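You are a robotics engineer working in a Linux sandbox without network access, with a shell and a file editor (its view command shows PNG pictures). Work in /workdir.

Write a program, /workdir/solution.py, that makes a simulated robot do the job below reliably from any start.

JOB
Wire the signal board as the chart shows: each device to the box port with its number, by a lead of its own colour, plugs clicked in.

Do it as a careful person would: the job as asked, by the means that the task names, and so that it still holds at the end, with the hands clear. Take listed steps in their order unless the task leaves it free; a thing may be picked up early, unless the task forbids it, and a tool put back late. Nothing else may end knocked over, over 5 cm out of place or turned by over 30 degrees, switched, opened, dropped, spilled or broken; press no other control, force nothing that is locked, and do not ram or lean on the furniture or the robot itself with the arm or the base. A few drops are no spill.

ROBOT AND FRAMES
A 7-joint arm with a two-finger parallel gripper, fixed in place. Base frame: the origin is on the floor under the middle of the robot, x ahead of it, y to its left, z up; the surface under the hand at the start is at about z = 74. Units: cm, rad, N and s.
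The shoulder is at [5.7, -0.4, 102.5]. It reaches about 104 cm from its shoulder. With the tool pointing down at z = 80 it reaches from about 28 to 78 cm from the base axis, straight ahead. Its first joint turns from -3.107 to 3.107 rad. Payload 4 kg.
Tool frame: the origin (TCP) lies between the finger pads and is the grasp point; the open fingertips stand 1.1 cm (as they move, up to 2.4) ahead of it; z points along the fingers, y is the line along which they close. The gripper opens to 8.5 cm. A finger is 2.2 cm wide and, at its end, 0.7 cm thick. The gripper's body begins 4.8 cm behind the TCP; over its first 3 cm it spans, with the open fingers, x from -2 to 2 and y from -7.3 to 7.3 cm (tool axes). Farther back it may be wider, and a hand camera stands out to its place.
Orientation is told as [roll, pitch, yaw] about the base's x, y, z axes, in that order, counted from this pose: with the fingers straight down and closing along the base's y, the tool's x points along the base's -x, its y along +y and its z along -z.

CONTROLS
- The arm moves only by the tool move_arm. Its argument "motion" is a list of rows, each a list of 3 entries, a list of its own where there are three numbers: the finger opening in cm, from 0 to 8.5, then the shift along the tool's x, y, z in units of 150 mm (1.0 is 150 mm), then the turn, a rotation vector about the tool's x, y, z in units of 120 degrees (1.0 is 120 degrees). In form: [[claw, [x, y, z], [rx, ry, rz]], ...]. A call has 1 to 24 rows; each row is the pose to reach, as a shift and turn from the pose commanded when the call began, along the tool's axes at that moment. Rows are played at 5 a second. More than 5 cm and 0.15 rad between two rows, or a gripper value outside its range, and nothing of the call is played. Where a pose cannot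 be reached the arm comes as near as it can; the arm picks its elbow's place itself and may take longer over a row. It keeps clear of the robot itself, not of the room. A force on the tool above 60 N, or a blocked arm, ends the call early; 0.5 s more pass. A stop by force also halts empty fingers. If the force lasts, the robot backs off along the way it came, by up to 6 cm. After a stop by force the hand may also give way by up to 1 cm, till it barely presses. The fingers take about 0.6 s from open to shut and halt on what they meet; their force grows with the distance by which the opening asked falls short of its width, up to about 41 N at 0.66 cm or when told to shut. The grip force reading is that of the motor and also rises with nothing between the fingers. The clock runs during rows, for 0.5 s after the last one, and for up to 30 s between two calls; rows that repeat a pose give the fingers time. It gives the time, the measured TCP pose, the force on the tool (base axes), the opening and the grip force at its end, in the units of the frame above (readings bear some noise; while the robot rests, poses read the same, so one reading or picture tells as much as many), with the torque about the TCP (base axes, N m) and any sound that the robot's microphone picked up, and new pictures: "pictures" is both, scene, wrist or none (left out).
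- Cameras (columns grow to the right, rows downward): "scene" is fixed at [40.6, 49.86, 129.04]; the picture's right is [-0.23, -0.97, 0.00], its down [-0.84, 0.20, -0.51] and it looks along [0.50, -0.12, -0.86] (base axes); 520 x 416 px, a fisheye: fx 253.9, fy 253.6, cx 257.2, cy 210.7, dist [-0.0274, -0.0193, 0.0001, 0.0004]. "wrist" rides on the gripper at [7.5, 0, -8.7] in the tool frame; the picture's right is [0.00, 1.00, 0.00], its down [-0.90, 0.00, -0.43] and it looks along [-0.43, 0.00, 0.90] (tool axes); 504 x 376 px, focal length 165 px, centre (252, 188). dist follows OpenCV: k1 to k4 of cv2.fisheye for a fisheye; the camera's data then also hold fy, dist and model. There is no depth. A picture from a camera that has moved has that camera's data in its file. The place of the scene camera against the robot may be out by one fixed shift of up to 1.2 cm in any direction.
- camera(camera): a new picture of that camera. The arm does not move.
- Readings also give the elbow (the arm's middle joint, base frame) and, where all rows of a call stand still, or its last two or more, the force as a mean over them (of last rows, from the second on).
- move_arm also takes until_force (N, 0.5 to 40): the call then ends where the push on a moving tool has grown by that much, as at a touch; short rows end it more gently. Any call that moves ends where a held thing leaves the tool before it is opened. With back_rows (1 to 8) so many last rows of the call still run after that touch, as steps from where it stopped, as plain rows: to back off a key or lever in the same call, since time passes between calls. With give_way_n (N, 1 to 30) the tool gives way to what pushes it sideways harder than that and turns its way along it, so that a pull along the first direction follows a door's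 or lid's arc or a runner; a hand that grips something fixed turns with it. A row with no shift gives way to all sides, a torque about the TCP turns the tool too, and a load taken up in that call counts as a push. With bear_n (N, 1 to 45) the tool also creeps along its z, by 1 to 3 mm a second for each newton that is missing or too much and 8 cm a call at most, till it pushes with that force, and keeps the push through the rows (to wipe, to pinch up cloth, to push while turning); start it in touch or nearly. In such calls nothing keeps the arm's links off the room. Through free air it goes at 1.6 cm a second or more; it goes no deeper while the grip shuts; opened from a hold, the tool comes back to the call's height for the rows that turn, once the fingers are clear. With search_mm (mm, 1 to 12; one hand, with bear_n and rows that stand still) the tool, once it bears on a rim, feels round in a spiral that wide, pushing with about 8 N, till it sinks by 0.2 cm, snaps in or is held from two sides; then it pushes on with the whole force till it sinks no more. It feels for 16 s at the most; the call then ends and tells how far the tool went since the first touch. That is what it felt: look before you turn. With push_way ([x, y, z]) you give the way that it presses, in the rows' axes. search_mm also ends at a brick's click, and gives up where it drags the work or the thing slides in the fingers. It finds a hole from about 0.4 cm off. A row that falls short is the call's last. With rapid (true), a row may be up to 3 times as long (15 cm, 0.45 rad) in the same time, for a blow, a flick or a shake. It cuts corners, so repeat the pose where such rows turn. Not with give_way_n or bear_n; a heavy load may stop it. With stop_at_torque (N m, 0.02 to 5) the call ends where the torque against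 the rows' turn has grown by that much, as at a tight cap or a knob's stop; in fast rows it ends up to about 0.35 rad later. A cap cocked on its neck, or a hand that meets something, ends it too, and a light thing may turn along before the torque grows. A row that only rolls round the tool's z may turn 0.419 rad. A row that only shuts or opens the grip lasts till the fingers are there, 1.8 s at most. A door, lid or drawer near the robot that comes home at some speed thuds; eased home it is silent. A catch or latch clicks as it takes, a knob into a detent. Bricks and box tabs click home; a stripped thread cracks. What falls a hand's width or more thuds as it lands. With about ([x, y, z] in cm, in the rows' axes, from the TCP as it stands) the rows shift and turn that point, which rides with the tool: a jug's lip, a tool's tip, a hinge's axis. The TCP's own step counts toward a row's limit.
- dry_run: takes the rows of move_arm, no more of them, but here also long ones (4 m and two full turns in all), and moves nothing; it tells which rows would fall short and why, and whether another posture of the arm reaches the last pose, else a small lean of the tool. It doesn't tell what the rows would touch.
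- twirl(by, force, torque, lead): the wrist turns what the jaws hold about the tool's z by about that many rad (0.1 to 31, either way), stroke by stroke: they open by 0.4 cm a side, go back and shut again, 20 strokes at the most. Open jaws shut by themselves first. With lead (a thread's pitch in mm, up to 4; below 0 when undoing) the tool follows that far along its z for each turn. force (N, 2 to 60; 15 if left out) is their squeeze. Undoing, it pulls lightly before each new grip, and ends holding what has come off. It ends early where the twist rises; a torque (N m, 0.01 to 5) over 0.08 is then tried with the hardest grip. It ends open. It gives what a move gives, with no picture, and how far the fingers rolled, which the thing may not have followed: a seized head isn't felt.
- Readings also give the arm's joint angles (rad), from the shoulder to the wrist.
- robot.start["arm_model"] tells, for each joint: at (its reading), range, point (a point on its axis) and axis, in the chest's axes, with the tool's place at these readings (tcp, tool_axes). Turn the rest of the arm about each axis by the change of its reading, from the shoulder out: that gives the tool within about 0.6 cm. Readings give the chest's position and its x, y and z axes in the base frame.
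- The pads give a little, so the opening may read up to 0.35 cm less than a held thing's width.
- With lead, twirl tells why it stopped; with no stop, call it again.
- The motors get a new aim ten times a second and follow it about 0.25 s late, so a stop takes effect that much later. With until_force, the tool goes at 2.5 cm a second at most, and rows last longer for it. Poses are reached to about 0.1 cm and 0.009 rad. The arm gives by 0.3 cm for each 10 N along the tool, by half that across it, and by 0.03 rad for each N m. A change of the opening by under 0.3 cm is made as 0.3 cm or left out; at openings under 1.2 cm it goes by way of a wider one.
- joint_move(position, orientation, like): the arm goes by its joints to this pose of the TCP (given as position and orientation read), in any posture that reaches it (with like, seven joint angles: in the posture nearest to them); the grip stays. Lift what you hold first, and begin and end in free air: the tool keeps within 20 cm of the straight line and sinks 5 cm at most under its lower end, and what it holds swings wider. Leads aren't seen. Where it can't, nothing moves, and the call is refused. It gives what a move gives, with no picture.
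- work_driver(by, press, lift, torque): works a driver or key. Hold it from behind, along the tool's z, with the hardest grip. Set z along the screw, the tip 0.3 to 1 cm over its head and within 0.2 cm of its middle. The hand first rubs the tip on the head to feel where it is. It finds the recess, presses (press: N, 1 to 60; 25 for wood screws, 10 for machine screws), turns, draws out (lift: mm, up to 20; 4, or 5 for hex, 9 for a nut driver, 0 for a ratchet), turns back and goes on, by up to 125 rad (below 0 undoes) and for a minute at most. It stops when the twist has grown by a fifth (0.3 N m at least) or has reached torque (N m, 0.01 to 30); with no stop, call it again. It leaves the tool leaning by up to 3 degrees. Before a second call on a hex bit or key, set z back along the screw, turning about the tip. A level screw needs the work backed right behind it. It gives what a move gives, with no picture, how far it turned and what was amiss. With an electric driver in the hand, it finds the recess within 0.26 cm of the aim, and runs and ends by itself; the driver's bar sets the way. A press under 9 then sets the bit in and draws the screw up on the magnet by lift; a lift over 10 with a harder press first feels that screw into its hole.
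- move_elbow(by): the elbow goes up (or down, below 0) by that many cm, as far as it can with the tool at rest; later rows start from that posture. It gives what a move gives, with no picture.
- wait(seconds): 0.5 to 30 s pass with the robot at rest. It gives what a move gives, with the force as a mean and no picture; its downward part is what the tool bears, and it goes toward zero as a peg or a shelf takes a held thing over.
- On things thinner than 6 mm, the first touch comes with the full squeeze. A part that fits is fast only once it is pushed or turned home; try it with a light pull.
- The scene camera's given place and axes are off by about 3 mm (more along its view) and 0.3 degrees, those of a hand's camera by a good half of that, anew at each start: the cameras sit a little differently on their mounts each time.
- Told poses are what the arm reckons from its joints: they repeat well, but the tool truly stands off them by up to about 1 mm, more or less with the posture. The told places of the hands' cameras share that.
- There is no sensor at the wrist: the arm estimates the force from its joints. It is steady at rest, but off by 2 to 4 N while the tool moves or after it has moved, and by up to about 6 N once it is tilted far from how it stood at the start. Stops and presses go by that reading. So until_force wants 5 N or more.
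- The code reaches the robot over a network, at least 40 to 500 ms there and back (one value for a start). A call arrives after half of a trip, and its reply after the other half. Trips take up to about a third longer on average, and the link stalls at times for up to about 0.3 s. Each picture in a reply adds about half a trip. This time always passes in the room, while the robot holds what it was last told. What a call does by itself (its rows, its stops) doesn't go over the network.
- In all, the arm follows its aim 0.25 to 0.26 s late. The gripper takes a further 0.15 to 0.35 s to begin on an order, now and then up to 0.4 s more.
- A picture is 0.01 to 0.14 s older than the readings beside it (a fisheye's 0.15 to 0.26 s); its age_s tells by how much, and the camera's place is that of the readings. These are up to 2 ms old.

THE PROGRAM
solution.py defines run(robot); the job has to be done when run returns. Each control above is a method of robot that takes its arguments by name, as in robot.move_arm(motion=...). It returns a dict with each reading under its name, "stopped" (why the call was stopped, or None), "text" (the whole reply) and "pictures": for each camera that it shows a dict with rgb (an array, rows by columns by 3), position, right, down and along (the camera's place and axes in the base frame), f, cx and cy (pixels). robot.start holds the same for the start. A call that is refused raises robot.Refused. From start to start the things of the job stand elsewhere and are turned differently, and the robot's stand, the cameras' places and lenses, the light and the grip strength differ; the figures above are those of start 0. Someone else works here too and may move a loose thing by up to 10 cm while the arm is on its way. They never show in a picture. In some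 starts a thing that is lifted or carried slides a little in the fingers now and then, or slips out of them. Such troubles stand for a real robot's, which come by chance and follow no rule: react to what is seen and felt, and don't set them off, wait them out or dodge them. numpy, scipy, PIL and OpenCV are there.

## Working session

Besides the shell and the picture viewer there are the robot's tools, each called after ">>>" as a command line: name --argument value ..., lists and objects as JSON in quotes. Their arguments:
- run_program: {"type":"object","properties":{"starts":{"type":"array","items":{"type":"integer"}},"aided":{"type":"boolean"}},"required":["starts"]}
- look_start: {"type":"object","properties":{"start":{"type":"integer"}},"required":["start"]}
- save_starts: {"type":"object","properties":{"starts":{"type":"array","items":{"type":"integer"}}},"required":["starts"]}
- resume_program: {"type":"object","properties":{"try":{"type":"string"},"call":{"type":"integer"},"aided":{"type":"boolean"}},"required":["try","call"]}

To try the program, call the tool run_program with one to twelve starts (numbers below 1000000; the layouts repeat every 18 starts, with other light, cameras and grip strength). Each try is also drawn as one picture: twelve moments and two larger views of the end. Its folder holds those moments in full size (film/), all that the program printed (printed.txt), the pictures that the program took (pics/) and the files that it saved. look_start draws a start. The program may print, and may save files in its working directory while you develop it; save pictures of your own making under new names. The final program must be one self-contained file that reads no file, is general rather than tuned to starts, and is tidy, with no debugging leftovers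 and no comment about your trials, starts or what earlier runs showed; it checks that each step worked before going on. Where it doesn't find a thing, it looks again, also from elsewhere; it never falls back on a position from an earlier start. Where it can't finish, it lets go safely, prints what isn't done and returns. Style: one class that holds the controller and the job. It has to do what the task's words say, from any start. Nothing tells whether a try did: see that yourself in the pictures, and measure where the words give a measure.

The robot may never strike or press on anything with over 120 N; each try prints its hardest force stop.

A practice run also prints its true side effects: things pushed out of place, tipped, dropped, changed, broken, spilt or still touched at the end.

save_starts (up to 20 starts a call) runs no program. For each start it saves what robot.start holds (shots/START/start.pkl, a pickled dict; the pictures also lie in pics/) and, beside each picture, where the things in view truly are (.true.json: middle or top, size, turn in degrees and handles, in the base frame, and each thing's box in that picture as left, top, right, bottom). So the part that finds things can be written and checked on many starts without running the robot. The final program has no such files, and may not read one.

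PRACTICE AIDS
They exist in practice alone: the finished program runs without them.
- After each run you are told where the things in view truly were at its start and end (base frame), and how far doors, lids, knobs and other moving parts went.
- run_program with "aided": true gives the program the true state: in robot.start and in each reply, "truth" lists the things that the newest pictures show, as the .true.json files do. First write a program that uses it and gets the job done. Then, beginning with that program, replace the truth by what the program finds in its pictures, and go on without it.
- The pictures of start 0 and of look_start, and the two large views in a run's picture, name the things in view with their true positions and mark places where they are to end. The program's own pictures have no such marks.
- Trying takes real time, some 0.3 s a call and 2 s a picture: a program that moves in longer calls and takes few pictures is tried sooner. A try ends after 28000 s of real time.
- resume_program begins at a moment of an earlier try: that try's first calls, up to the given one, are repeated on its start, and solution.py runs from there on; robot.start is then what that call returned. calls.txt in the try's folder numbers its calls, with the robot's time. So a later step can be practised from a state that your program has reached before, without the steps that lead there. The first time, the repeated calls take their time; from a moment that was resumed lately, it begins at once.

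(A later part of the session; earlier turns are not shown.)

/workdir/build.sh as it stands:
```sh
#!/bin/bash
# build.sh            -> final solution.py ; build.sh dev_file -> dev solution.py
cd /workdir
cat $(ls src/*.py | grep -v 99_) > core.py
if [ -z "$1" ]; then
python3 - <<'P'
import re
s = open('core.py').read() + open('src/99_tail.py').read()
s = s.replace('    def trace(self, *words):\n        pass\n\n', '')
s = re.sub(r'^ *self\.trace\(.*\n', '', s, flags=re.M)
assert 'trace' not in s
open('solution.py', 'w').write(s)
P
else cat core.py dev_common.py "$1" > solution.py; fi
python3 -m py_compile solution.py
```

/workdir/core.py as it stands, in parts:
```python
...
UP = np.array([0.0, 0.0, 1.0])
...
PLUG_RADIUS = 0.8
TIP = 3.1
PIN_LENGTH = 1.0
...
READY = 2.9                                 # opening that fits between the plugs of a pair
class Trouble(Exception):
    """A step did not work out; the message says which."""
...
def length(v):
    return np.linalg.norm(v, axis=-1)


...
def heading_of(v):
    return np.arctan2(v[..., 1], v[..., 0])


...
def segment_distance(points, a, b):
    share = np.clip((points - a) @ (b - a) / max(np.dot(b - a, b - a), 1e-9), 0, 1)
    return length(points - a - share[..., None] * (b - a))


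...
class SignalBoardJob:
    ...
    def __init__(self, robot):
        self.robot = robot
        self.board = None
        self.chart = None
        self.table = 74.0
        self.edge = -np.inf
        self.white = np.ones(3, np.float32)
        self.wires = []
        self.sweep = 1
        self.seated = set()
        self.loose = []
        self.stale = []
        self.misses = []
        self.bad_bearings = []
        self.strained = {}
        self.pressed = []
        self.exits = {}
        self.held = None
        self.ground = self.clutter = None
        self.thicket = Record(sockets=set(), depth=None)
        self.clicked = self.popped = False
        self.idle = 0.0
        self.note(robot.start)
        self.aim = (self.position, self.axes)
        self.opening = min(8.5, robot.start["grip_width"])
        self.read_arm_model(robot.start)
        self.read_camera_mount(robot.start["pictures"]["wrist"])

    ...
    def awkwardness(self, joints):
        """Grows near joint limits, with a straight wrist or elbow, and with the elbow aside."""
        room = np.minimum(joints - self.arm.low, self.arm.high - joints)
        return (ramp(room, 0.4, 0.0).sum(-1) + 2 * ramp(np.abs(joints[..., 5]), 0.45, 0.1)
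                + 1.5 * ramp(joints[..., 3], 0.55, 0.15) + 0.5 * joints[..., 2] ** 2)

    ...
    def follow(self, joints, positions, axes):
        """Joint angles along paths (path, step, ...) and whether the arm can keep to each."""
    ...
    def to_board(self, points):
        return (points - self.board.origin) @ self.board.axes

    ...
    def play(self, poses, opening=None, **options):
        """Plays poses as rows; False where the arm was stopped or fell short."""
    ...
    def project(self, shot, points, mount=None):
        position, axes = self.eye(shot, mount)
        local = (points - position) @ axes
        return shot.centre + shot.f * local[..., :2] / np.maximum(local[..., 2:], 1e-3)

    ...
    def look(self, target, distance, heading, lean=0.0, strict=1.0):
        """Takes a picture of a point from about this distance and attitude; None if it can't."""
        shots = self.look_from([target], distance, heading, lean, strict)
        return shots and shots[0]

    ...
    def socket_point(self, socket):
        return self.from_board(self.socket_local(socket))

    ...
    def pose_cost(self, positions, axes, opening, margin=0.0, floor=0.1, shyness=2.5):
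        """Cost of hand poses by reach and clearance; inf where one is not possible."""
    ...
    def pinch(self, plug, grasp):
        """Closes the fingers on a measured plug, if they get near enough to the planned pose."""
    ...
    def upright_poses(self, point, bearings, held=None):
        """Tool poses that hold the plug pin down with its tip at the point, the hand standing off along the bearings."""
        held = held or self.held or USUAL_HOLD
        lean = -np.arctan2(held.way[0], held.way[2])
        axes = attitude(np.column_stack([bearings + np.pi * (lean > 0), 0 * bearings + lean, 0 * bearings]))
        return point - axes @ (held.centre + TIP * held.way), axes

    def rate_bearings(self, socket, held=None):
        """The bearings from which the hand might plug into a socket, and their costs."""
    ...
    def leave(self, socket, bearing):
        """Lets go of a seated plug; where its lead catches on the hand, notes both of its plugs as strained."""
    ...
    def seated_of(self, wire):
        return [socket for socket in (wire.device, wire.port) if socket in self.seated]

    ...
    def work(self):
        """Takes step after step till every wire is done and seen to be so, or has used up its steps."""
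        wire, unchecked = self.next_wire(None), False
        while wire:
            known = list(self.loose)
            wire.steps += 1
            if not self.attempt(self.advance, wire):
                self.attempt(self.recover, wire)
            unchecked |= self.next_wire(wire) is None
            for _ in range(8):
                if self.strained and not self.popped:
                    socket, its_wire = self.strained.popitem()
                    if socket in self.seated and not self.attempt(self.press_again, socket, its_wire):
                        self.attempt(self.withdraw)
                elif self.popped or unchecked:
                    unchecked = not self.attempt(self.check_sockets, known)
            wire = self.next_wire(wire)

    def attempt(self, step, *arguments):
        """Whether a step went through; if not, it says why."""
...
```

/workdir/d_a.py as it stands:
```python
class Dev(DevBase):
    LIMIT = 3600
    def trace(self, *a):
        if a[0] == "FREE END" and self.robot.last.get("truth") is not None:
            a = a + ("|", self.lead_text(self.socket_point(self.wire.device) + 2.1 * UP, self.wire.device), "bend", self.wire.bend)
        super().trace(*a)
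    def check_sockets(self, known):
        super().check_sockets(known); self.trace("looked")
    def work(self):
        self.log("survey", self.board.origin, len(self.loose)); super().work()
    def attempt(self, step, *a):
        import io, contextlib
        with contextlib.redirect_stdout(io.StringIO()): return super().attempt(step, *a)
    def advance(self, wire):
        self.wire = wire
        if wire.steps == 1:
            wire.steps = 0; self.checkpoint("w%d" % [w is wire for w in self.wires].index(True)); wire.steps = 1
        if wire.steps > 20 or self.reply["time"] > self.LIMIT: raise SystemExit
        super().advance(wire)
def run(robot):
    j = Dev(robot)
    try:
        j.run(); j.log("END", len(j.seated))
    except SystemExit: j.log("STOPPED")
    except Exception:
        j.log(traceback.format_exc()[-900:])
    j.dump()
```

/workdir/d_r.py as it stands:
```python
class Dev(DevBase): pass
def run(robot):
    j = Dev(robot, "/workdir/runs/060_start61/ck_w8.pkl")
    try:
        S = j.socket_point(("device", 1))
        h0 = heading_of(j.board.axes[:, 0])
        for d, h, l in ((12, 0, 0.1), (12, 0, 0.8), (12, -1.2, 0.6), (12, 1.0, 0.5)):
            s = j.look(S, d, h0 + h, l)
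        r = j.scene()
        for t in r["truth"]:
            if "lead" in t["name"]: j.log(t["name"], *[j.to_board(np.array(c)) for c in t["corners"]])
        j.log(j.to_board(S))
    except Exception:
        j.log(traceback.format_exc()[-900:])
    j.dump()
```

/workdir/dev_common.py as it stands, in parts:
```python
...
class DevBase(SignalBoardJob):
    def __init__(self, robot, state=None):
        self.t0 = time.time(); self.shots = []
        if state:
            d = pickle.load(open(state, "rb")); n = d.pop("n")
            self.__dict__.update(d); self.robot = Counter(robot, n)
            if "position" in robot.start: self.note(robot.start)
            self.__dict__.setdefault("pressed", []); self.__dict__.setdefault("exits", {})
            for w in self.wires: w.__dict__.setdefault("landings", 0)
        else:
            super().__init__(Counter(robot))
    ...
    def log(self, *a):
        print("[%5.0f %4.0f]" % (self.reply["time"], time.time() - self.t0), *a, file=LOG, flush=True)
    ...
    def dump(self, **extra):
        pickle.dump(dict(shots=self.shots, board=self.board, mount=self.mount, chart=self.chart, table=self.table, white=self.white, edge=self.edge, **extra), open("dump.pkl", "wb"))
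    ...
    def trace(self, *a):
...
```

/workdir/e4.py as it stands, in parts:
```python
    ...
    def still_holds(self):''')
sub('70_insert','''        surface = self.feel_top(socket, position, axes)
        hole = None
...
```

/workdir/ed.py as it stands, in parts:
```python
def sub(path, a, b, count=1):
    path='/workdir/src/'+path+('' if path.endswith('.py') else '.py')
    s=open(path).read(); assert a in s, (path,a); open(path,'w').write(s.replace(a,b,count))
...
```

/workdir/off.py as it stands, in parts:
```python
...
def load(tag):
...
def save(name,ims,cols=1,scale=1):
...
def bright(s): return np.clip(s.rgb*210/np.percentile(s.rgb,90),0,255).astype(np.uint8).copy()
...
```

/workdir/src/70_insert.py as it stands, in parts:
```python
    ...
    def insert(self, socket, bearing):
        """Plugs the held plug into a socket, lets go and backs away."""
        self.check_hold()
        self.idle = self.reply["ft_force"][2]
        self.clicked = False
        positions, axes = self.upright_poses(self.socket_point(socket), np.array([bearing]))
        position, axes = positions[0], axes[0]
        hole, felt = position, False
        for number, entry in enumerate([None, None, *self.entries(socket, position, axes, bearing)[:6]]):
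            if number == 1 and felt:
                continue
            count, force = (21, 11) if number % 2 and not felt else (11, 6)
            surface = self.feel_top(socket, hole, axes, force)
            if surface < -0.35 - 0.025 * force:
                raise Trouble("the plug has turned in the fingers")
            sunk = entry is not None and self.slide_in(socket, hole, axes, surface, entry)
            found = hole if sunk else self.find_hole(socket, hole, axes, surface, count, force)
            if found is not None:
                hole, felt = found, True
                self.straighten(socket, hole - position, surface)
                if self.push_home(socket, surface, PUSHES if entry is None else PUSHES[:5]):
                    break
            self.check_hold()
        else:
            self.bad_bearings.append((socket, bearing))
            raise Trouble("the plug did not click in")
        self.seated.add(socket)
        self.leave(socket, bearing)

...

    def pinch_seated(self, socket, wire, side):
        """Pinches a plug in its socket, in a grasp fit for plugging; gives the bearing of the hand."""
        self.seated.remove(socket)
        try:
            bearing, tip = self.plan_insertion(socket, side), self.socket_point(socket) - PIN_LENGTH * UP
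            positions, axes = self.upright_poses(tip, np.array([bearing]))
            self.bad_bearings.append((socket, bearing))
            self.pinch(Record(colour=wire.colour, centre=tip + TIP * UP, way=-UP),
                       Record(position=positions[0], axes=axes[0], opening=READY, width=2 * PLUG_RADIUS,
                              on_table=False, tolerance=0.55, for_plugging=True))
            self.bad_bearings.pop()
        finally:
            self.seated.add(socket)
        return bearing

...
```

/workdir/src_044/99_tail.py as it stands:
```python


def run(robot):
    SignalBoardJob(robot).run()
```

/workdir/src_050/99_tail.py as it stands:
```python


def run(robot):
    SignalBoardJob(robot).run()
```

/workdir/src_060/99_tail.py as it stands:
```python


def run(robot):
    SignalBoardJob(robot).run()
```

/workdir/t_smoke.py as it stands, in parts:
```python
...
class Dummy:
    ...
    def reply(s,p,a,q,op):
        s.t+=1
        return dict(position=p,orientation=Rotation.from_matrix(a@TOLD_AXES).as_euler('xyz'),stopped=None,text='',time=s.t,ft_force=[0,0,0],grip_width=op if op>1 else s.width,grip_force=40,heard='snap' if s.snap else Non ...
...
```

>>> resume_program --try "060_start61" --call 908

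```text
start 61: the program ran to its end; ended at 2568 s after 168 calls; force stops 0; side effects: sb blue1 lead b is still touched; sb yellow0 lead is still touched; picture: runs/071_start61/film.png
truly, at the start (base frame, cm): yellow lead middle [72.0, 33.5, 74.3]; yellow plug middle [70.3, 23.5, 74.8], turned 100.0 degrees; yellow plug middle [73.7, 23.5, 74.8], turned 161.0 degrees; blue lead middle [53.8, 34.4, 74.3]; blue plug middle [55.5, 24.5, 74.8], turned 66.0 degrees; blue plug middle [58.7, 25.7, 74.8], turned 171.0 degrees; yellow lead middle [82.5, 28.8, 74.3]; yellow plug middle [79.6, 19.1, 74.8], turned 103.0 degrees; yellow plug middle [83.0, 18.7, 74.8], turned 153.0 degrees; blue lead middle [64.4, 33.8, 74.3]; blue plug middle [63.4, 23.8, 74.8], turned 50.0 degrees; blue plug middle [66.8, 24.1, 74.8], turned 156.0 degrees; red lead middle [51.1, -3.6, 74.3]; red plug middle [49.1, 6.3, 74.8], turned -151.0 degrees; red plug middle [52.5, 6.4, 74.8], turned -25.0 degrees; blue lead middle [79.5, -30.3, 74.8]
truly, at the end (base frame, cm): yellow lead middle [65.5, -0.5, 82.3]; yellow plug middle [70.3, 1.2, 79.6], turned 15.0 degrees; yellow plug middle [61.4, 5.3, 79.6], turned -167.0 degrees; blue lead middle [64.2, 17.7, 76.5]; blue plug middle [52.1, 16.2, 74.8], turned 107.0 degrees; blue plug middle [61.6, 9.7, 79.6], turned -125.0 degrees; yellow lead middle [64.0, 10.1, 81.1]; yellow plug middle [61.3, 13.9, 79.6], turned -118.0 degrees; yellow plug middle [70.2, 5.4, 79.6], turned 146.0 degrees; blue lead middle [68.4, 3.3, 87.7]; blue plug middle [70.3, 9.5, 79.6], turned 99.0 degrees; blue plug middle [61.2, 1.2, 79.6], turned -148.0 degrees; red lead middle [67.0, -7.4, 85.6]; red plug middle [70.3, -3.0, 79.6],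 turned 107.0 degrees; red plug middle [61.3, -3.1, 79.6], turned 167.0 degrees; blue lead middle [67.3, -8.6, 83.6]
Trouble: the hand was stopped on its way: stopped in row 9: the held thing left the tool; the commanded pose is now the measured one
Trouble: the fingers met something beside the plug
```

```bash
cd /workdir; cat > t_pic.py <<'E'
from off import *
# t_pic.py tag row slot lo hi
j,shots,D=load(sys.argv[1]); S=j.socket_point((sys.argv[2],int(sys.argv[3])))
ims=[]
for k,s in list(enumerate(shots))[int(sys.argv[4]):int(sys.argv[5])+1]:
    im=bright(s); px=j.project(s,S); x,y=[int(v) for v in px]; im=cv2.resize(im[max(0,y-70):y+50,max(0,x-75):x+75],None,fx=2,fy=2,interpolation=cv2.INTER_CUBIC); cv2.putText(im,'#%d'%k,(4,16),0,0.55,(255,0,255),2); ims.append(im)
save('s',ims,4,1)
E
cat runs/071_start61/log.txt | cut -c1-250; python3 t_pic.py 071_start61 device 1 6 20
```

```text
[ 2225    0] insertion ('device', 1) -170.0 5.29 #-1
[ 2237    9] cable 0.57 4.0 0.0 0.8 -5.74 #2
[ 2249   15] closing #2
[ 2252   16] grip 0.32 29.7 [-0.03  0.03  1.73] [-1.  0. -0.] 0.0 [109.93  -0.     0.17] #2
[ 2261   23] drawn [5.17 1.88 0.  ] #2
[ 2261   24] insertion ('device', 1) -170.0 5.29 #2
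[ 2269   29] measured [-6.24 27.15  0.66] [-81.63  -6.84] 0.95 #4
[ 2269   29] measured [ 0.58 29.99  0.8 ] [-64.19  -0.  ] 0.94 #4
[ 2282   33] closing #4
[ 2284   34] grip 1.57 30.1 [-0.54 -0.03  1.96] [ 0.69 -0.    0.72] 0.11 [-64.32  46.01   0.  ] #4
[ 2285   35] insertion ('device', 1) -175.0 4.76 #4
[ 2288   38] HEARD thud call 937
[ 2288   38] play failed: [61.35 27.88 99.64] [ 0.74  0.85  0.44  0.78 -0.07  1.56 -1.55] ['stopped in row 9: the held thing left the tool; the commanded pose is now the measured one']
[ 2288   38] TROUBLE the hand was stopped on its way: stopped in row 9: the held thing left the tool; the commanded pose is now the measured one #4
[ 2294   40] insertion ('device', 1) -170.0 5.29 #4
[ 2310   51] measured [-5.18 32.12  0.41] [-97.99  11.98] 0.95 #9
[ 2310   51] measured [-1.99 31.88  0.42] [-101.18   11.25] 0.94 #9
[ 2320   56] MET [ 0.14 -0.06  0.28] [-0.01 -0.04  1.  ] [ 2.2 -0.4  5.2] None call 953 #9
[ 2320   56] TROUBLE the fingers met something beside the plug #9
[ 2324   58] insertion ('device', 1) -170.0 5.29 #9
[ 2332   63] measured [-5.24 32.22  0.8 ] [-99.15  -0.  ] 0.93 #11
[ 2332   63] measured [-2.   31.99  0.8 ] [-100.44   -0.  ] 0.93 #11
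[ 2341   68] closing #11
[ 2344   69] grip 1.57 29.6 [-0.05 -0.03  1.82] [-1.  0. -0.] 5.5 [79.5   0.23  0.29] #11
[ 2358   81] set down [ 6.1 30.  -3.2] -40.0 0.0 4.03 #11
[ 2358   82] insertion ('device', 1) -170.0 5.29 #11
[ 2370   89] measured [ 5.94 29.84  0.8 ] [-30.42  -0.  ] 0.98 #14
[ 2382   93] closing #14
[ 2384   94] grip 1.57 29.3 [-0.61 -0.01  1.76] [0.47 0.   0.89] -1.39 [-30.69  62.28   0.52] #14
[ 2385   95] insertion ('device', 1) -140.0 4.84 #14
[ 2395  104] HANGS 0.88 [ 0.75 -0.5 ] [-10.7  19.6   2.5] #15
[ 2395  104] hanging #15
[ 2432  149] PECKS ('device', 1) 0.04 [-0.18, -0.01, -0.18, 0.01, 0.01, -0.45] [ 0.12 -0.21] 6 #16
[ 2437  155] PUSH False -0.52/8 -0.59/16 -0.60/18 [0.17 0.1 ] [0.15 0.08] #16
[ 2444  165] star 225:2.0(1 -1 0)
[ 2455  180] PUSH False -0.02/11 -0.00/17 -0.01/18 -0.05/18 [ 0.47 -0.08] [ 0.3  -0.19] #17
[ 2462  190] star 225:3.0(1 -0 1)
[ 2472  203] PUSH False -0.06/10 -0.13/16 -0.15/18 -0.16/18 [0.49 0.17] [ 0.23 -0.08] #18
[ 2480  213] star 45:3.0(-1 -1 1)
[ 2490  226] PUSH False -0.10/9 -0.18/16 -0.21/17 -0.29/18 [0.54 0.1 ] [ 0.23 -0.08] #19
[ 2516  262] star 0:3.0(-1 0 0) 60:2.1(0 -1 -0) 120:3.0(1 0 2) 180:3.0(3 -0 1) 240:0.9(0 -1 1) 300:0.9(-0 1 1)
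[ 2526  276] PUSH False -0.30/8 -0.44/15 -0.52/17 -0.80/16 [0.5 0.1] [ 0.23 -0.08] #20
[ 2556  315] star 0:4.5(-1 -1 1) 60:2.1(0 -0 0) 120:4.5(1 -5 2) 180:4.5(0 -1 0) 240:0.9(-0 -1 1) 300:0.9(-0 1 2)
[ 2566  329] PUSH False -0.85/4 -0.96/14 -1.08/18 -1.18/17 [0.38 0.06] [ 0.23 -0.08] #21
```

View /workdir/v/s.png

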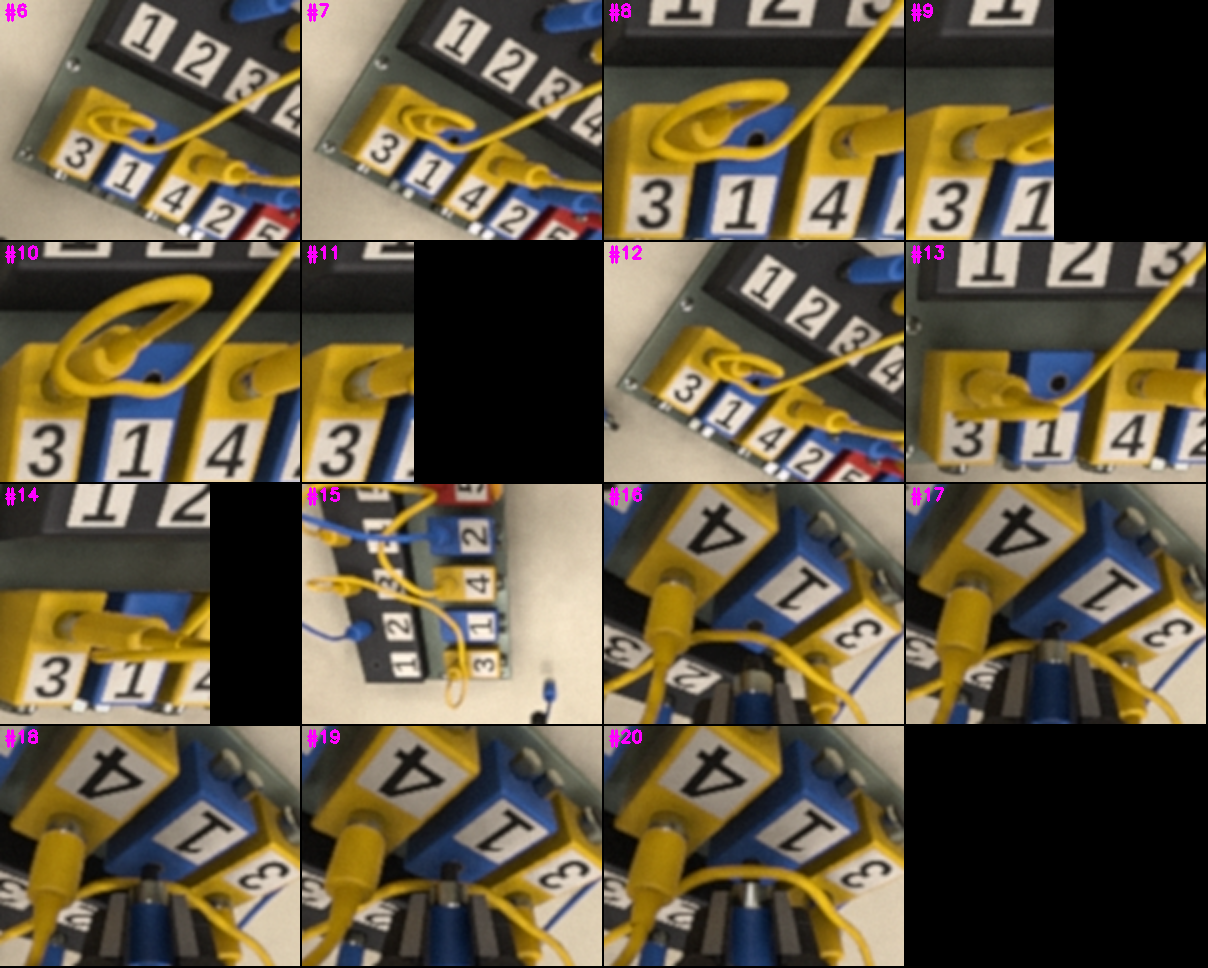

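```bash
cd /workdir; cat > d_t.py <<'E'
class Dev(DevBase):
    def twist(self, socket, wire, a, b):
        self.seated.remove(socket)
        bs, cost = self.rate_bearings(socket)
        self.log("costs", *["%d:%.0f" % (np.degrees(x), c) for x, c in zip(bs[::3], cost[::3])])
        tip = self.socket_point(socket) - PIN_LENGTH * UP
        positions, axes = self.upright_poses(tip, np.radians(np.linspace(a, b, 2 + int(abs(b - a) / 6))))
        self.pinch(Record(colour=wire.colour, centre=tip + TIP * UP, way=-UP),
                   Record(position=positions[0], axes=axes[0], opening=READY, width=2 * PLUG_RADIUS, on_table=False, tolerance=0.55, for_plugging=True))
        ok = self.play(list(zip(positions, axes)))
        self.log("twisted", ok, self.reply["ft_force"], self.reply["wrist_torque"])
        self.seated.add(socket)
        self.leave(socket, np.radians(b))
    def view(self):
        S = self.socket_point(("device", 1)); h0 = heading_of(self.board.axes[:, 0])
        s = self.look(S, 14, h0, 0.3)
        for t in self.robot.last["truth"]:
            if "yellow plug" in t["name"] and t["centre"][1] > 3: self.log(self.to_board(np.array(t["centre"])), t["yaw"])
def run(robot):
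    j = Dev(robot, "/workdir/runs/060_start61/ck_w8.pkl")
    try:
        w, = [w for w in j.wires if w.device[1] == 0]
        j.view()
        for a, b in ((90, 170), (170, 90), (170, 90)):
            j.attempt(j.twist, w.device, w, a, b); j.view()
    except Exception:
        j.log(traceback.format_exc()[-900:])
    j.dump()
E
./build.sh d_t.py
```

```text
(no output)
```

>>> resume_program --try "060_start61" --call 908 --aided true

```text
start 61: the program ran to its end; ended at 2329 s after 33 calls; force stops 1, the hardest at 60 N; side effects: sb yellow2 lead is still touched; picture: runs/072_start61/film.png
truly, at the start (base frame, cm): yellow lead middle [72.0, 33.5, 74.3]; yellow plug middle [70.3, 23.5, 74.8], turned 100.0 degrees; yellow plug middle [73.7, 23.5, 74.8], turned 161.0 degrees; blue lead middle [53.8, 34.4, 74.3]; blue plug middle [55.5, 24.5, 74.8], turned 66.0 degrees; blue plug middle [58.7, 25.7, 74.8], turned 171.0 degrees; yellow lead middle [82.5, 28.8, 74.3]; yellow plug middle [79.6, 19.1, 74.8], turned 103.0 degrees; yellow plug middle [83.0, 18.7, 74.8], turned 153.0 degrees; blue lead middle [64.4, 33.8, 74.3]; blue plug middle [63.4, 23.8, 74.8], turned 50.0 degrees; blue plug middle [66.8, 24.1, 74.8], turned 156.0 degrees; red lead middle [51.1, -3.6, 74.3]; red plug middle [49.1, 6.3, 74.8], turned -151.0 degrees; red plug middle [52.5, 6.4, 74.8], turned -25.0 degrees; blue lead middle [79.5, -30.3, 74.8]
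truly, at the end (base frame, cm): yellow lead middle [64.8, 0.4, 83.3]; yellow plug middle [61.2, 5.4, 79.6], turned -158.0 degrees; blue lead middle [52.2, 33.8, 74.3]; blue plug middle [54.9, 24.2, 74.8], turned -159.0 degrees; blue plug middle [56.5, 24.8, 74.8], turned 153.0 degrees; yellow lead middle [61.2, 8.0, 81.9]; yellow plug middle [60.7, 13.3, 79.7], turned -99.0 degrees; blue lead middle [68.5, 3.1, 87.7]; blue plug middle [61.2, 1.2, 79.6], turned -148.0 degrees; red lead middle [67.1, -7.5, 85.5]; red plug middle [61.3, -3.1, 79.6], turned 166.0 degrees; blue lead middle [67.3, -8.6, 83.6]; blue plug middle [61.3, -7.2, 79.6], turned -111.0 degrees; yellow lead middle [68.8, -10.9, 84.9]; blue lead middle [68.8, -16.7, 81.7]; yellow lead middle [69.5, -18.7, 85.0]
Trouble: the fingers did not close on the plug alone
```

```bash
cd /workdir; cat runs/072_start61/log.txt | cut -c1-250; python3 t_pic.py 072_start61 device 1 0 20
```

```text
[ 2229    2] [0.01 8.44 1.57] -158.0
[ 2229    2] [-0.09 16.84  1.57] -119.0
[ 2229    3] costs -175:5 -160:5 -145:5 -130:4 -115:2 -100:3 -85:6 -70:8 -55:inf -40:inf -25:inf -10:inf 5:inf 20:inf 35:inf 50:inf 65:inf 80:5 95:4 110:5 125:5 140:5 155:8 170:10
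[ 2238    7] closing #0
[ 2245   13] grip 1.57 29.4 [-0.37  0.03  1.84] [0.64 0.01 0.77] 0.0 [ 89.93 -39.94   0.4 ] #0
[ 2248   17] twisted True [-0.2, -2.8, 2.5] [0.06, 0.0, 0.25]
[ 2267   26] [0.01 8.44 1.57] -158.0
[ 2267   26] [ 0.11 16.84  1.57] -38.0
[ 2267   26] costs -175:5 -160:5 -145:5 -130:4 -115:2 -100:3 -85:6 -70:8 -55:inf -40:inf -25:inf -10:inf 5:inf 20:inf 35:inf 50:inf 65:inf 80:5 95:4 110:5 125:5 140:5 155:8 170:10
[ 2280   31] closing #1
[ 2286   38] grip 1.6 29.6 [-0.3   0.11  1.81] [0.65 0.01 0.76] 0.0 [170.2  -40.22   0.4 ] #1
[ 2290   42] twisted True [-3.7, 0.2, 3.1] [-0.33, 0.0, 0.15]
[ 2307   53] [0.01 8.44 1.57] -158.0
[ 2307   53] [ 0.01 16.84  1.57] -116.0
[ 2307   53] costs -175:5 -160:5 -145:5 -130:4 -115:2 -100:3 -85:6 -70:8 -55:inf -40:inf -25:inf -10:inf 5:inf 20:inf 35:inf 50:inf 65:inf 80:5 95:4 110:5 125:5 140:5 155:8 170:10
[ 2319   59] closing #2
[ 2322   62] play failed: [58.95 14.12 81.31] [ 0.45  0.7  -0.05  2.09  2.04  0.5   0.51] ['stopped in row 3: the force on the tool passed its limit at 60 N (the readings are from after the stop); the commanded pose is now the measured one']
[ 2322   62] grip 1.28 25.8 [-0.98  0.07  2.36] [ 0.64 -0.    0.77] 0.0 [168.83 -39.99  -0.29] #2
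[ 2322   62] TROUBLE the fingers did not close on the plug alone #2
[ 2329   69] [0.01 8.44 1.57] -158.0
[ 2329   69] [-0.49 16.34  1.67] -99.0
```

View /workdir/v/s.png

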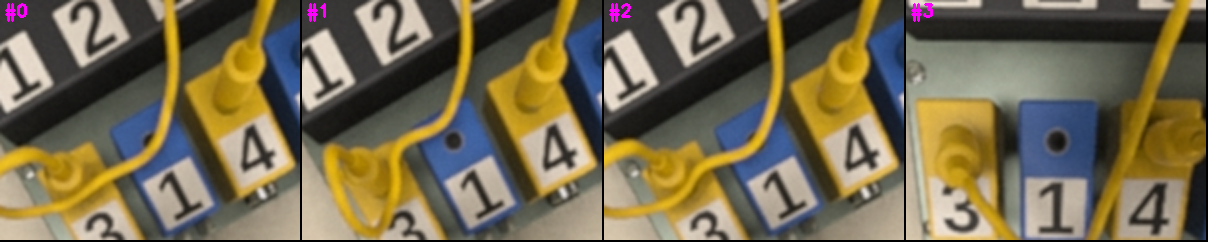

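```bash
cd /workdir; cat > /tmp/e2.py <<'E'
import sys; sys.path.insert(0,'/workdir')
from ed import *
sub('00_head','        self.pressed = []\n','        self.pressed = []\n        self.turned = []\n        self.blocked = None\n')
sub('70_insert','bearing)[:6]]):','bearing)[:4]]):')
sub('70_insert','''            self.bad_bearings.append((socket, bearing))
            raise Trouble("the plug did not click in")''','''            self.bad_bearings.append((socket, bearing))
            self.blocked = socket if felt else None
            raise Trouble("the plug did not click in")''')
sub('70_insert','''    def pinch_seated(self, socket, wire, side):
        """Pinches a plug in its socket, in a grasp fit for plugging; gives the bearing of the hand."""''','''    def pinch_seated(self, socket, wire, side, higher=0.0):
        """Pinches a plug in its socket, in a grasp fit for plugging or that much higher; gives the bearing of the hand."""''')
sub('70_insert','Record(position=positions[0], axes=axes[0], opening=READY, width=2 * PLUG_RADIUS,','Record(position=positions[0] + higher * UP, axes=axes[0], opening=READY, width=2 * PLUG_RADIUS,')
s=open('/workdir/src/70_insert.py').read().rstrip('\n')+'''

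    def turn_neighbour(self, socket):
        """Turns a plug of the lead that passes nearest to a blocked socket, so that its cable takes another course."""
        point = self.socket_point(socket)
        ends = [(segment_distance(point, self.socket_point(wire.device), self.socket_point(wire.port))
                 + 0.2 * length(self.socket_point(end) - point) + 1.5 * self.turned.count(end), end, wire)
                for wire in self.wires if len(self.seated_of(wire)) == 2 for end in self.seated_of(wire)]
        if not ends:
            return
        _, end, wire = min(ends, key=lambda entry: entry[0])
        self.turned.append(end)
        bearing = self.pinch_seated(end, wire, 0, higher=0.6)
        self.seated.remove(end)
        arcs = []
        for way in (1, -1):
            bearings = bearing + way * np.radians(np.arange(0, 101, 5))
            positions, axes = self.upright_poses(self.socket_point(end) - PIN_LENGTH * UP, bearings)
            possible = np.isfinite(self.pose_cost(positions, axes, READY)) & self.follow_row_by_row(positions, axes)
            arcs.append(list(zip(bearings, positions, axes))[:max(1, np.cumprod(possible).sum())])
        self.seated.add(end)
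        bearings, positions, axes = zip(*max(arcs, key=len))
        self.trace("TURN", end, np.degrees([bearings[0], bearings[-1]]))
        self.play(list(zip(positions, axes)), until_force=15)
        self.leave(end, bearings[-1])

'''
s=s.replace(''' & self.follow_row_by_row(positions, axes)
''','''
            possible &= self.awkwardness(self.follow(self.joints, positions[None], axes[None])[0][0]) < 3
''')
open('/workdir/src/70_insert.py','w').write(s)
sub('80_job','''                self.attempt(self.recover, wire)
''','''                self.attempt(self.recover, wire)
            socket, self.blocked = self.blocked, None
            if socket and self.held is None and not self.attempt(self.turn_neighbour, socket):
                self.attempt(self.withdraw)
''')
s=open('/workdir/dev_common.py').read()
s=s.replace('self.__dict__.setdefault("exits", {})','self.__dict__.setdefault("exits", {}); self.__dict__.setdefault("turned", []); self.__dict__.setdefault("blocked", None)')
open('/workdir/dev_common.py','w').write(s)
E
python3 /tmp/e2.py; python3 mkr.py 060_start61 8 3100; sed -i 's/j.run(); j.log/j.blocked = None; j.attempt(j.turn_neighbour, ("device", 1)); j.look(j.socket_point(("device", 1)), 14, 0, 0.3); j.run(); j.log/' d_r.py; ./build.sh d_r.py
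```

```text
call 908
```

>>> resume_program --try "060_start61" --call 908

```text
start 61: the program ran to its end; ended at 2558 s after 131 calls; force stops 0; side effects: none; picture: runs/073_start61/film.png
truly, at the start (base frame, cm): yellow lead middle [72.0, 33.5, 74.3]; yellow plug middle [70.3, 23.5, 74.8], turned 100.0 degrees; yellow plug middle [73.7, 23.5, 74.8], turned 161.0 degrees; blue lead middle [53.8, 34.4, 74.3]; blue plug middle [55.5, 24.5, 74.8], turned 66.0 degrees; blue plug middle [58.7, 25.7, 74.8], turned 171.0 degrees; yellow lead middle [82.5, 28.8, 74.3]; yellow plug middle [79.6, 19.1, 74.8], turned 103.0 degrees; yellow plug middle [83.0, 18.7, 74.8], turned 153.0 degrees; blue lead middle [64.4, 33.8, 74.3]; blue plug middle [63.4, 23.8, 74.8], turned 50.0 degrees; blue plug middle [66.8, 24.1, 74.8], turned 156.0 degrees; red lead middle [51.1, -3.6, 74.3]; red plug middle [49.1, 6.3, 74.8], turned -151.0 degrees; red plug middle [52.5, 6.4, 74.8], turned -25.0 degrees; blue lead middle [79.5, -30.3, 74.8]
truly, at the end (base frame, cm): yellow lead middle [65.2, -0.3, 82.4]; yellow plug middle [70.3, 1.1, 79.6], turned 16.0 degrees; yellow plug middle [61.2, 5.3, 79.6], turned -159.0 degrees; blue lead middle [67.5, 8.0, 85.9]; blue plug middle [61.3, 9.5, 79.6], turned 144.0 degrees; blue plug middle [70.3, 13.7, 79.6], turned 108.0 degrees; yellow lead middle [63.5, 9.4, 81.8]; yellow plug middle [61.3, 13.8, 79.6], turned 175.0 degrees; yellow plug middle [70.3, 5.4, 79.6], turned 143.0 degrees; blue lead middle [68.6, 3.2, 87.6]; blue plug middle [70.4, 9.5, 79.6], turned 100.0 degrees; blue plug middle [61.2, 1.2, 79.6], turned -148.0 degrees; red lead middle [67.1, -7.5, 85.5]; red plug middle [70.3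, -3.0, 79.6], turned 107.0 degrees; red plug middle [61.3, -3.1, 79.6], turned 167.0 degrees; blue lead middle [67.3, -8.6, 83.6]
Every device is wired to its port.
```

```bash
cd /workdir; cat runs/073_start61/log.txt | grep -v measured | cut -c1-200
```

```text
[ 2225    1] insertion ('device', 0) -120.0 1.63 #-1
[ 2233    8] closing #-1
[ 2240   19] grip 1.63 30.1 [ 0.24 -0.24  2.46] [ 0.65 -0.    0.76] 0.0 [-120.01  -40.51   -0.11] #-1
[ 2240   19] TURN ('device', 0) [-120. -190.] #-1
[ 2256   42] SNAG [0. 0. 0.] [-0.04  0.   -0.12] #-1
[ 2279   52] swing True 9.1s
[ 2282   55] survey [61.19 -3.04 78.03] 5
[ 2282   55] CHECKPOINT w8 call 925
[ 2282   55] insertion ('device', 1) -170.0 5.29 #0
[ 2293   64] cable 0.6 4.0 0.5 0.3 -5.97 #3
[ 2305   71] closing #3
[ 2307   72] grip 0.35 30.0 [-0.03 -0.04  2.22] [-1.   -0.01 -0.  ] 0.0 [120.53   0.11   0.11] #3
[ 2317   80] drawn [-4.21 -3.54  0.  ] #3
[ 2317   80] PRESS ('port', 2) #3
[ 2317   80] insertion ('port', 2) 145.0 2.79 #3
[ 2324   90] closing #3
[ 2326   95] grip 1.57 29.5 [-0.44  0.12  2.  ] [0.64 0.   0.77] 0.0 [145.22 -39.99   0.29] #3
[ 2336  115] PUSH False -1.10/8 -1.12/18 -1.12/20 -1.12/22 -1.12/22 [-0.07 -0.  ] [ 0.11 -0.07] #3
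[ 2352  135] PRESS ('device', 0) #3
[ 2352  135] insertion ('device', 0) -120.0 1.63 #3
[ 2366  145] closing #3
[ 2372  155] grip 1.68 30.3 [-0.23 -0.19  1.99] [ 0.64 -0.    0.76] 0.0 [-119.72  -40.11   -0.17] #3
[ 2382  170] PUSH False -1.07/10 -1.08/17 -1.10/20 -1.13/19 -1.13/20 [-0.01  0.06] [-0.03 -0.03] #3
[ 2398  186] insertion ('device', 1) -170.0 5.29 #3
[ 2421  202] closing #5
[ 2423  204] grip 1.57 29.8 [-0.53 -0.02  1.75] [ 0.47 -0.    0.88] -0.4 [-62.37  61.99   0.34] #5
[ 2425  206] insertion ('device', 1) 145.0 6.54 #5
[ 2439  220] HANGS 0.88 [0.5  0.25] [-10.7   4.6   2.5] #6
[ 2439  220] hanging #6
[ 2456  240] PECKS ('device', 1) 0.03 [-0.29] [0. 0.] 6 #6
[ 2461  246] PUSH True -0.48/6 -0.65/15 -1.08/12 [ 0.03 -0.02] [-0.03 -0.01] #6
[ 2482  263] FREE END [-10.7   4.6] (array([-8.17,  4.93,  1.77]), array([167.18, -36.26]), True) #8
[ 2490  267] closing #8
[ 2492  269] grip 1.52 29.5 [-0.14  0.01  1.96] [-0.91  0.01  0.41] 1.7 [-0.89 14.61 24.81] #8
[ 2494  271] insertion ('port', 0) 115.0 0.55 #8
[ 2515  290] PECKS ('port', 0) -0.08 [-0.01, -0.44] [-0.25  0.  ] 6 #8
[ 2521  295] PUSH True -0.49/8 -0.65/14 -1.08/14 [ 0.07 -0.15] [ 0.11 -0.18] #8
[ 2556  315] looked #14
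[ 2558  316] END 18
```

```bash
cd /workdir; ./build.sh d_a.py; cp -r src src_074; nproc
```

```text
2
```

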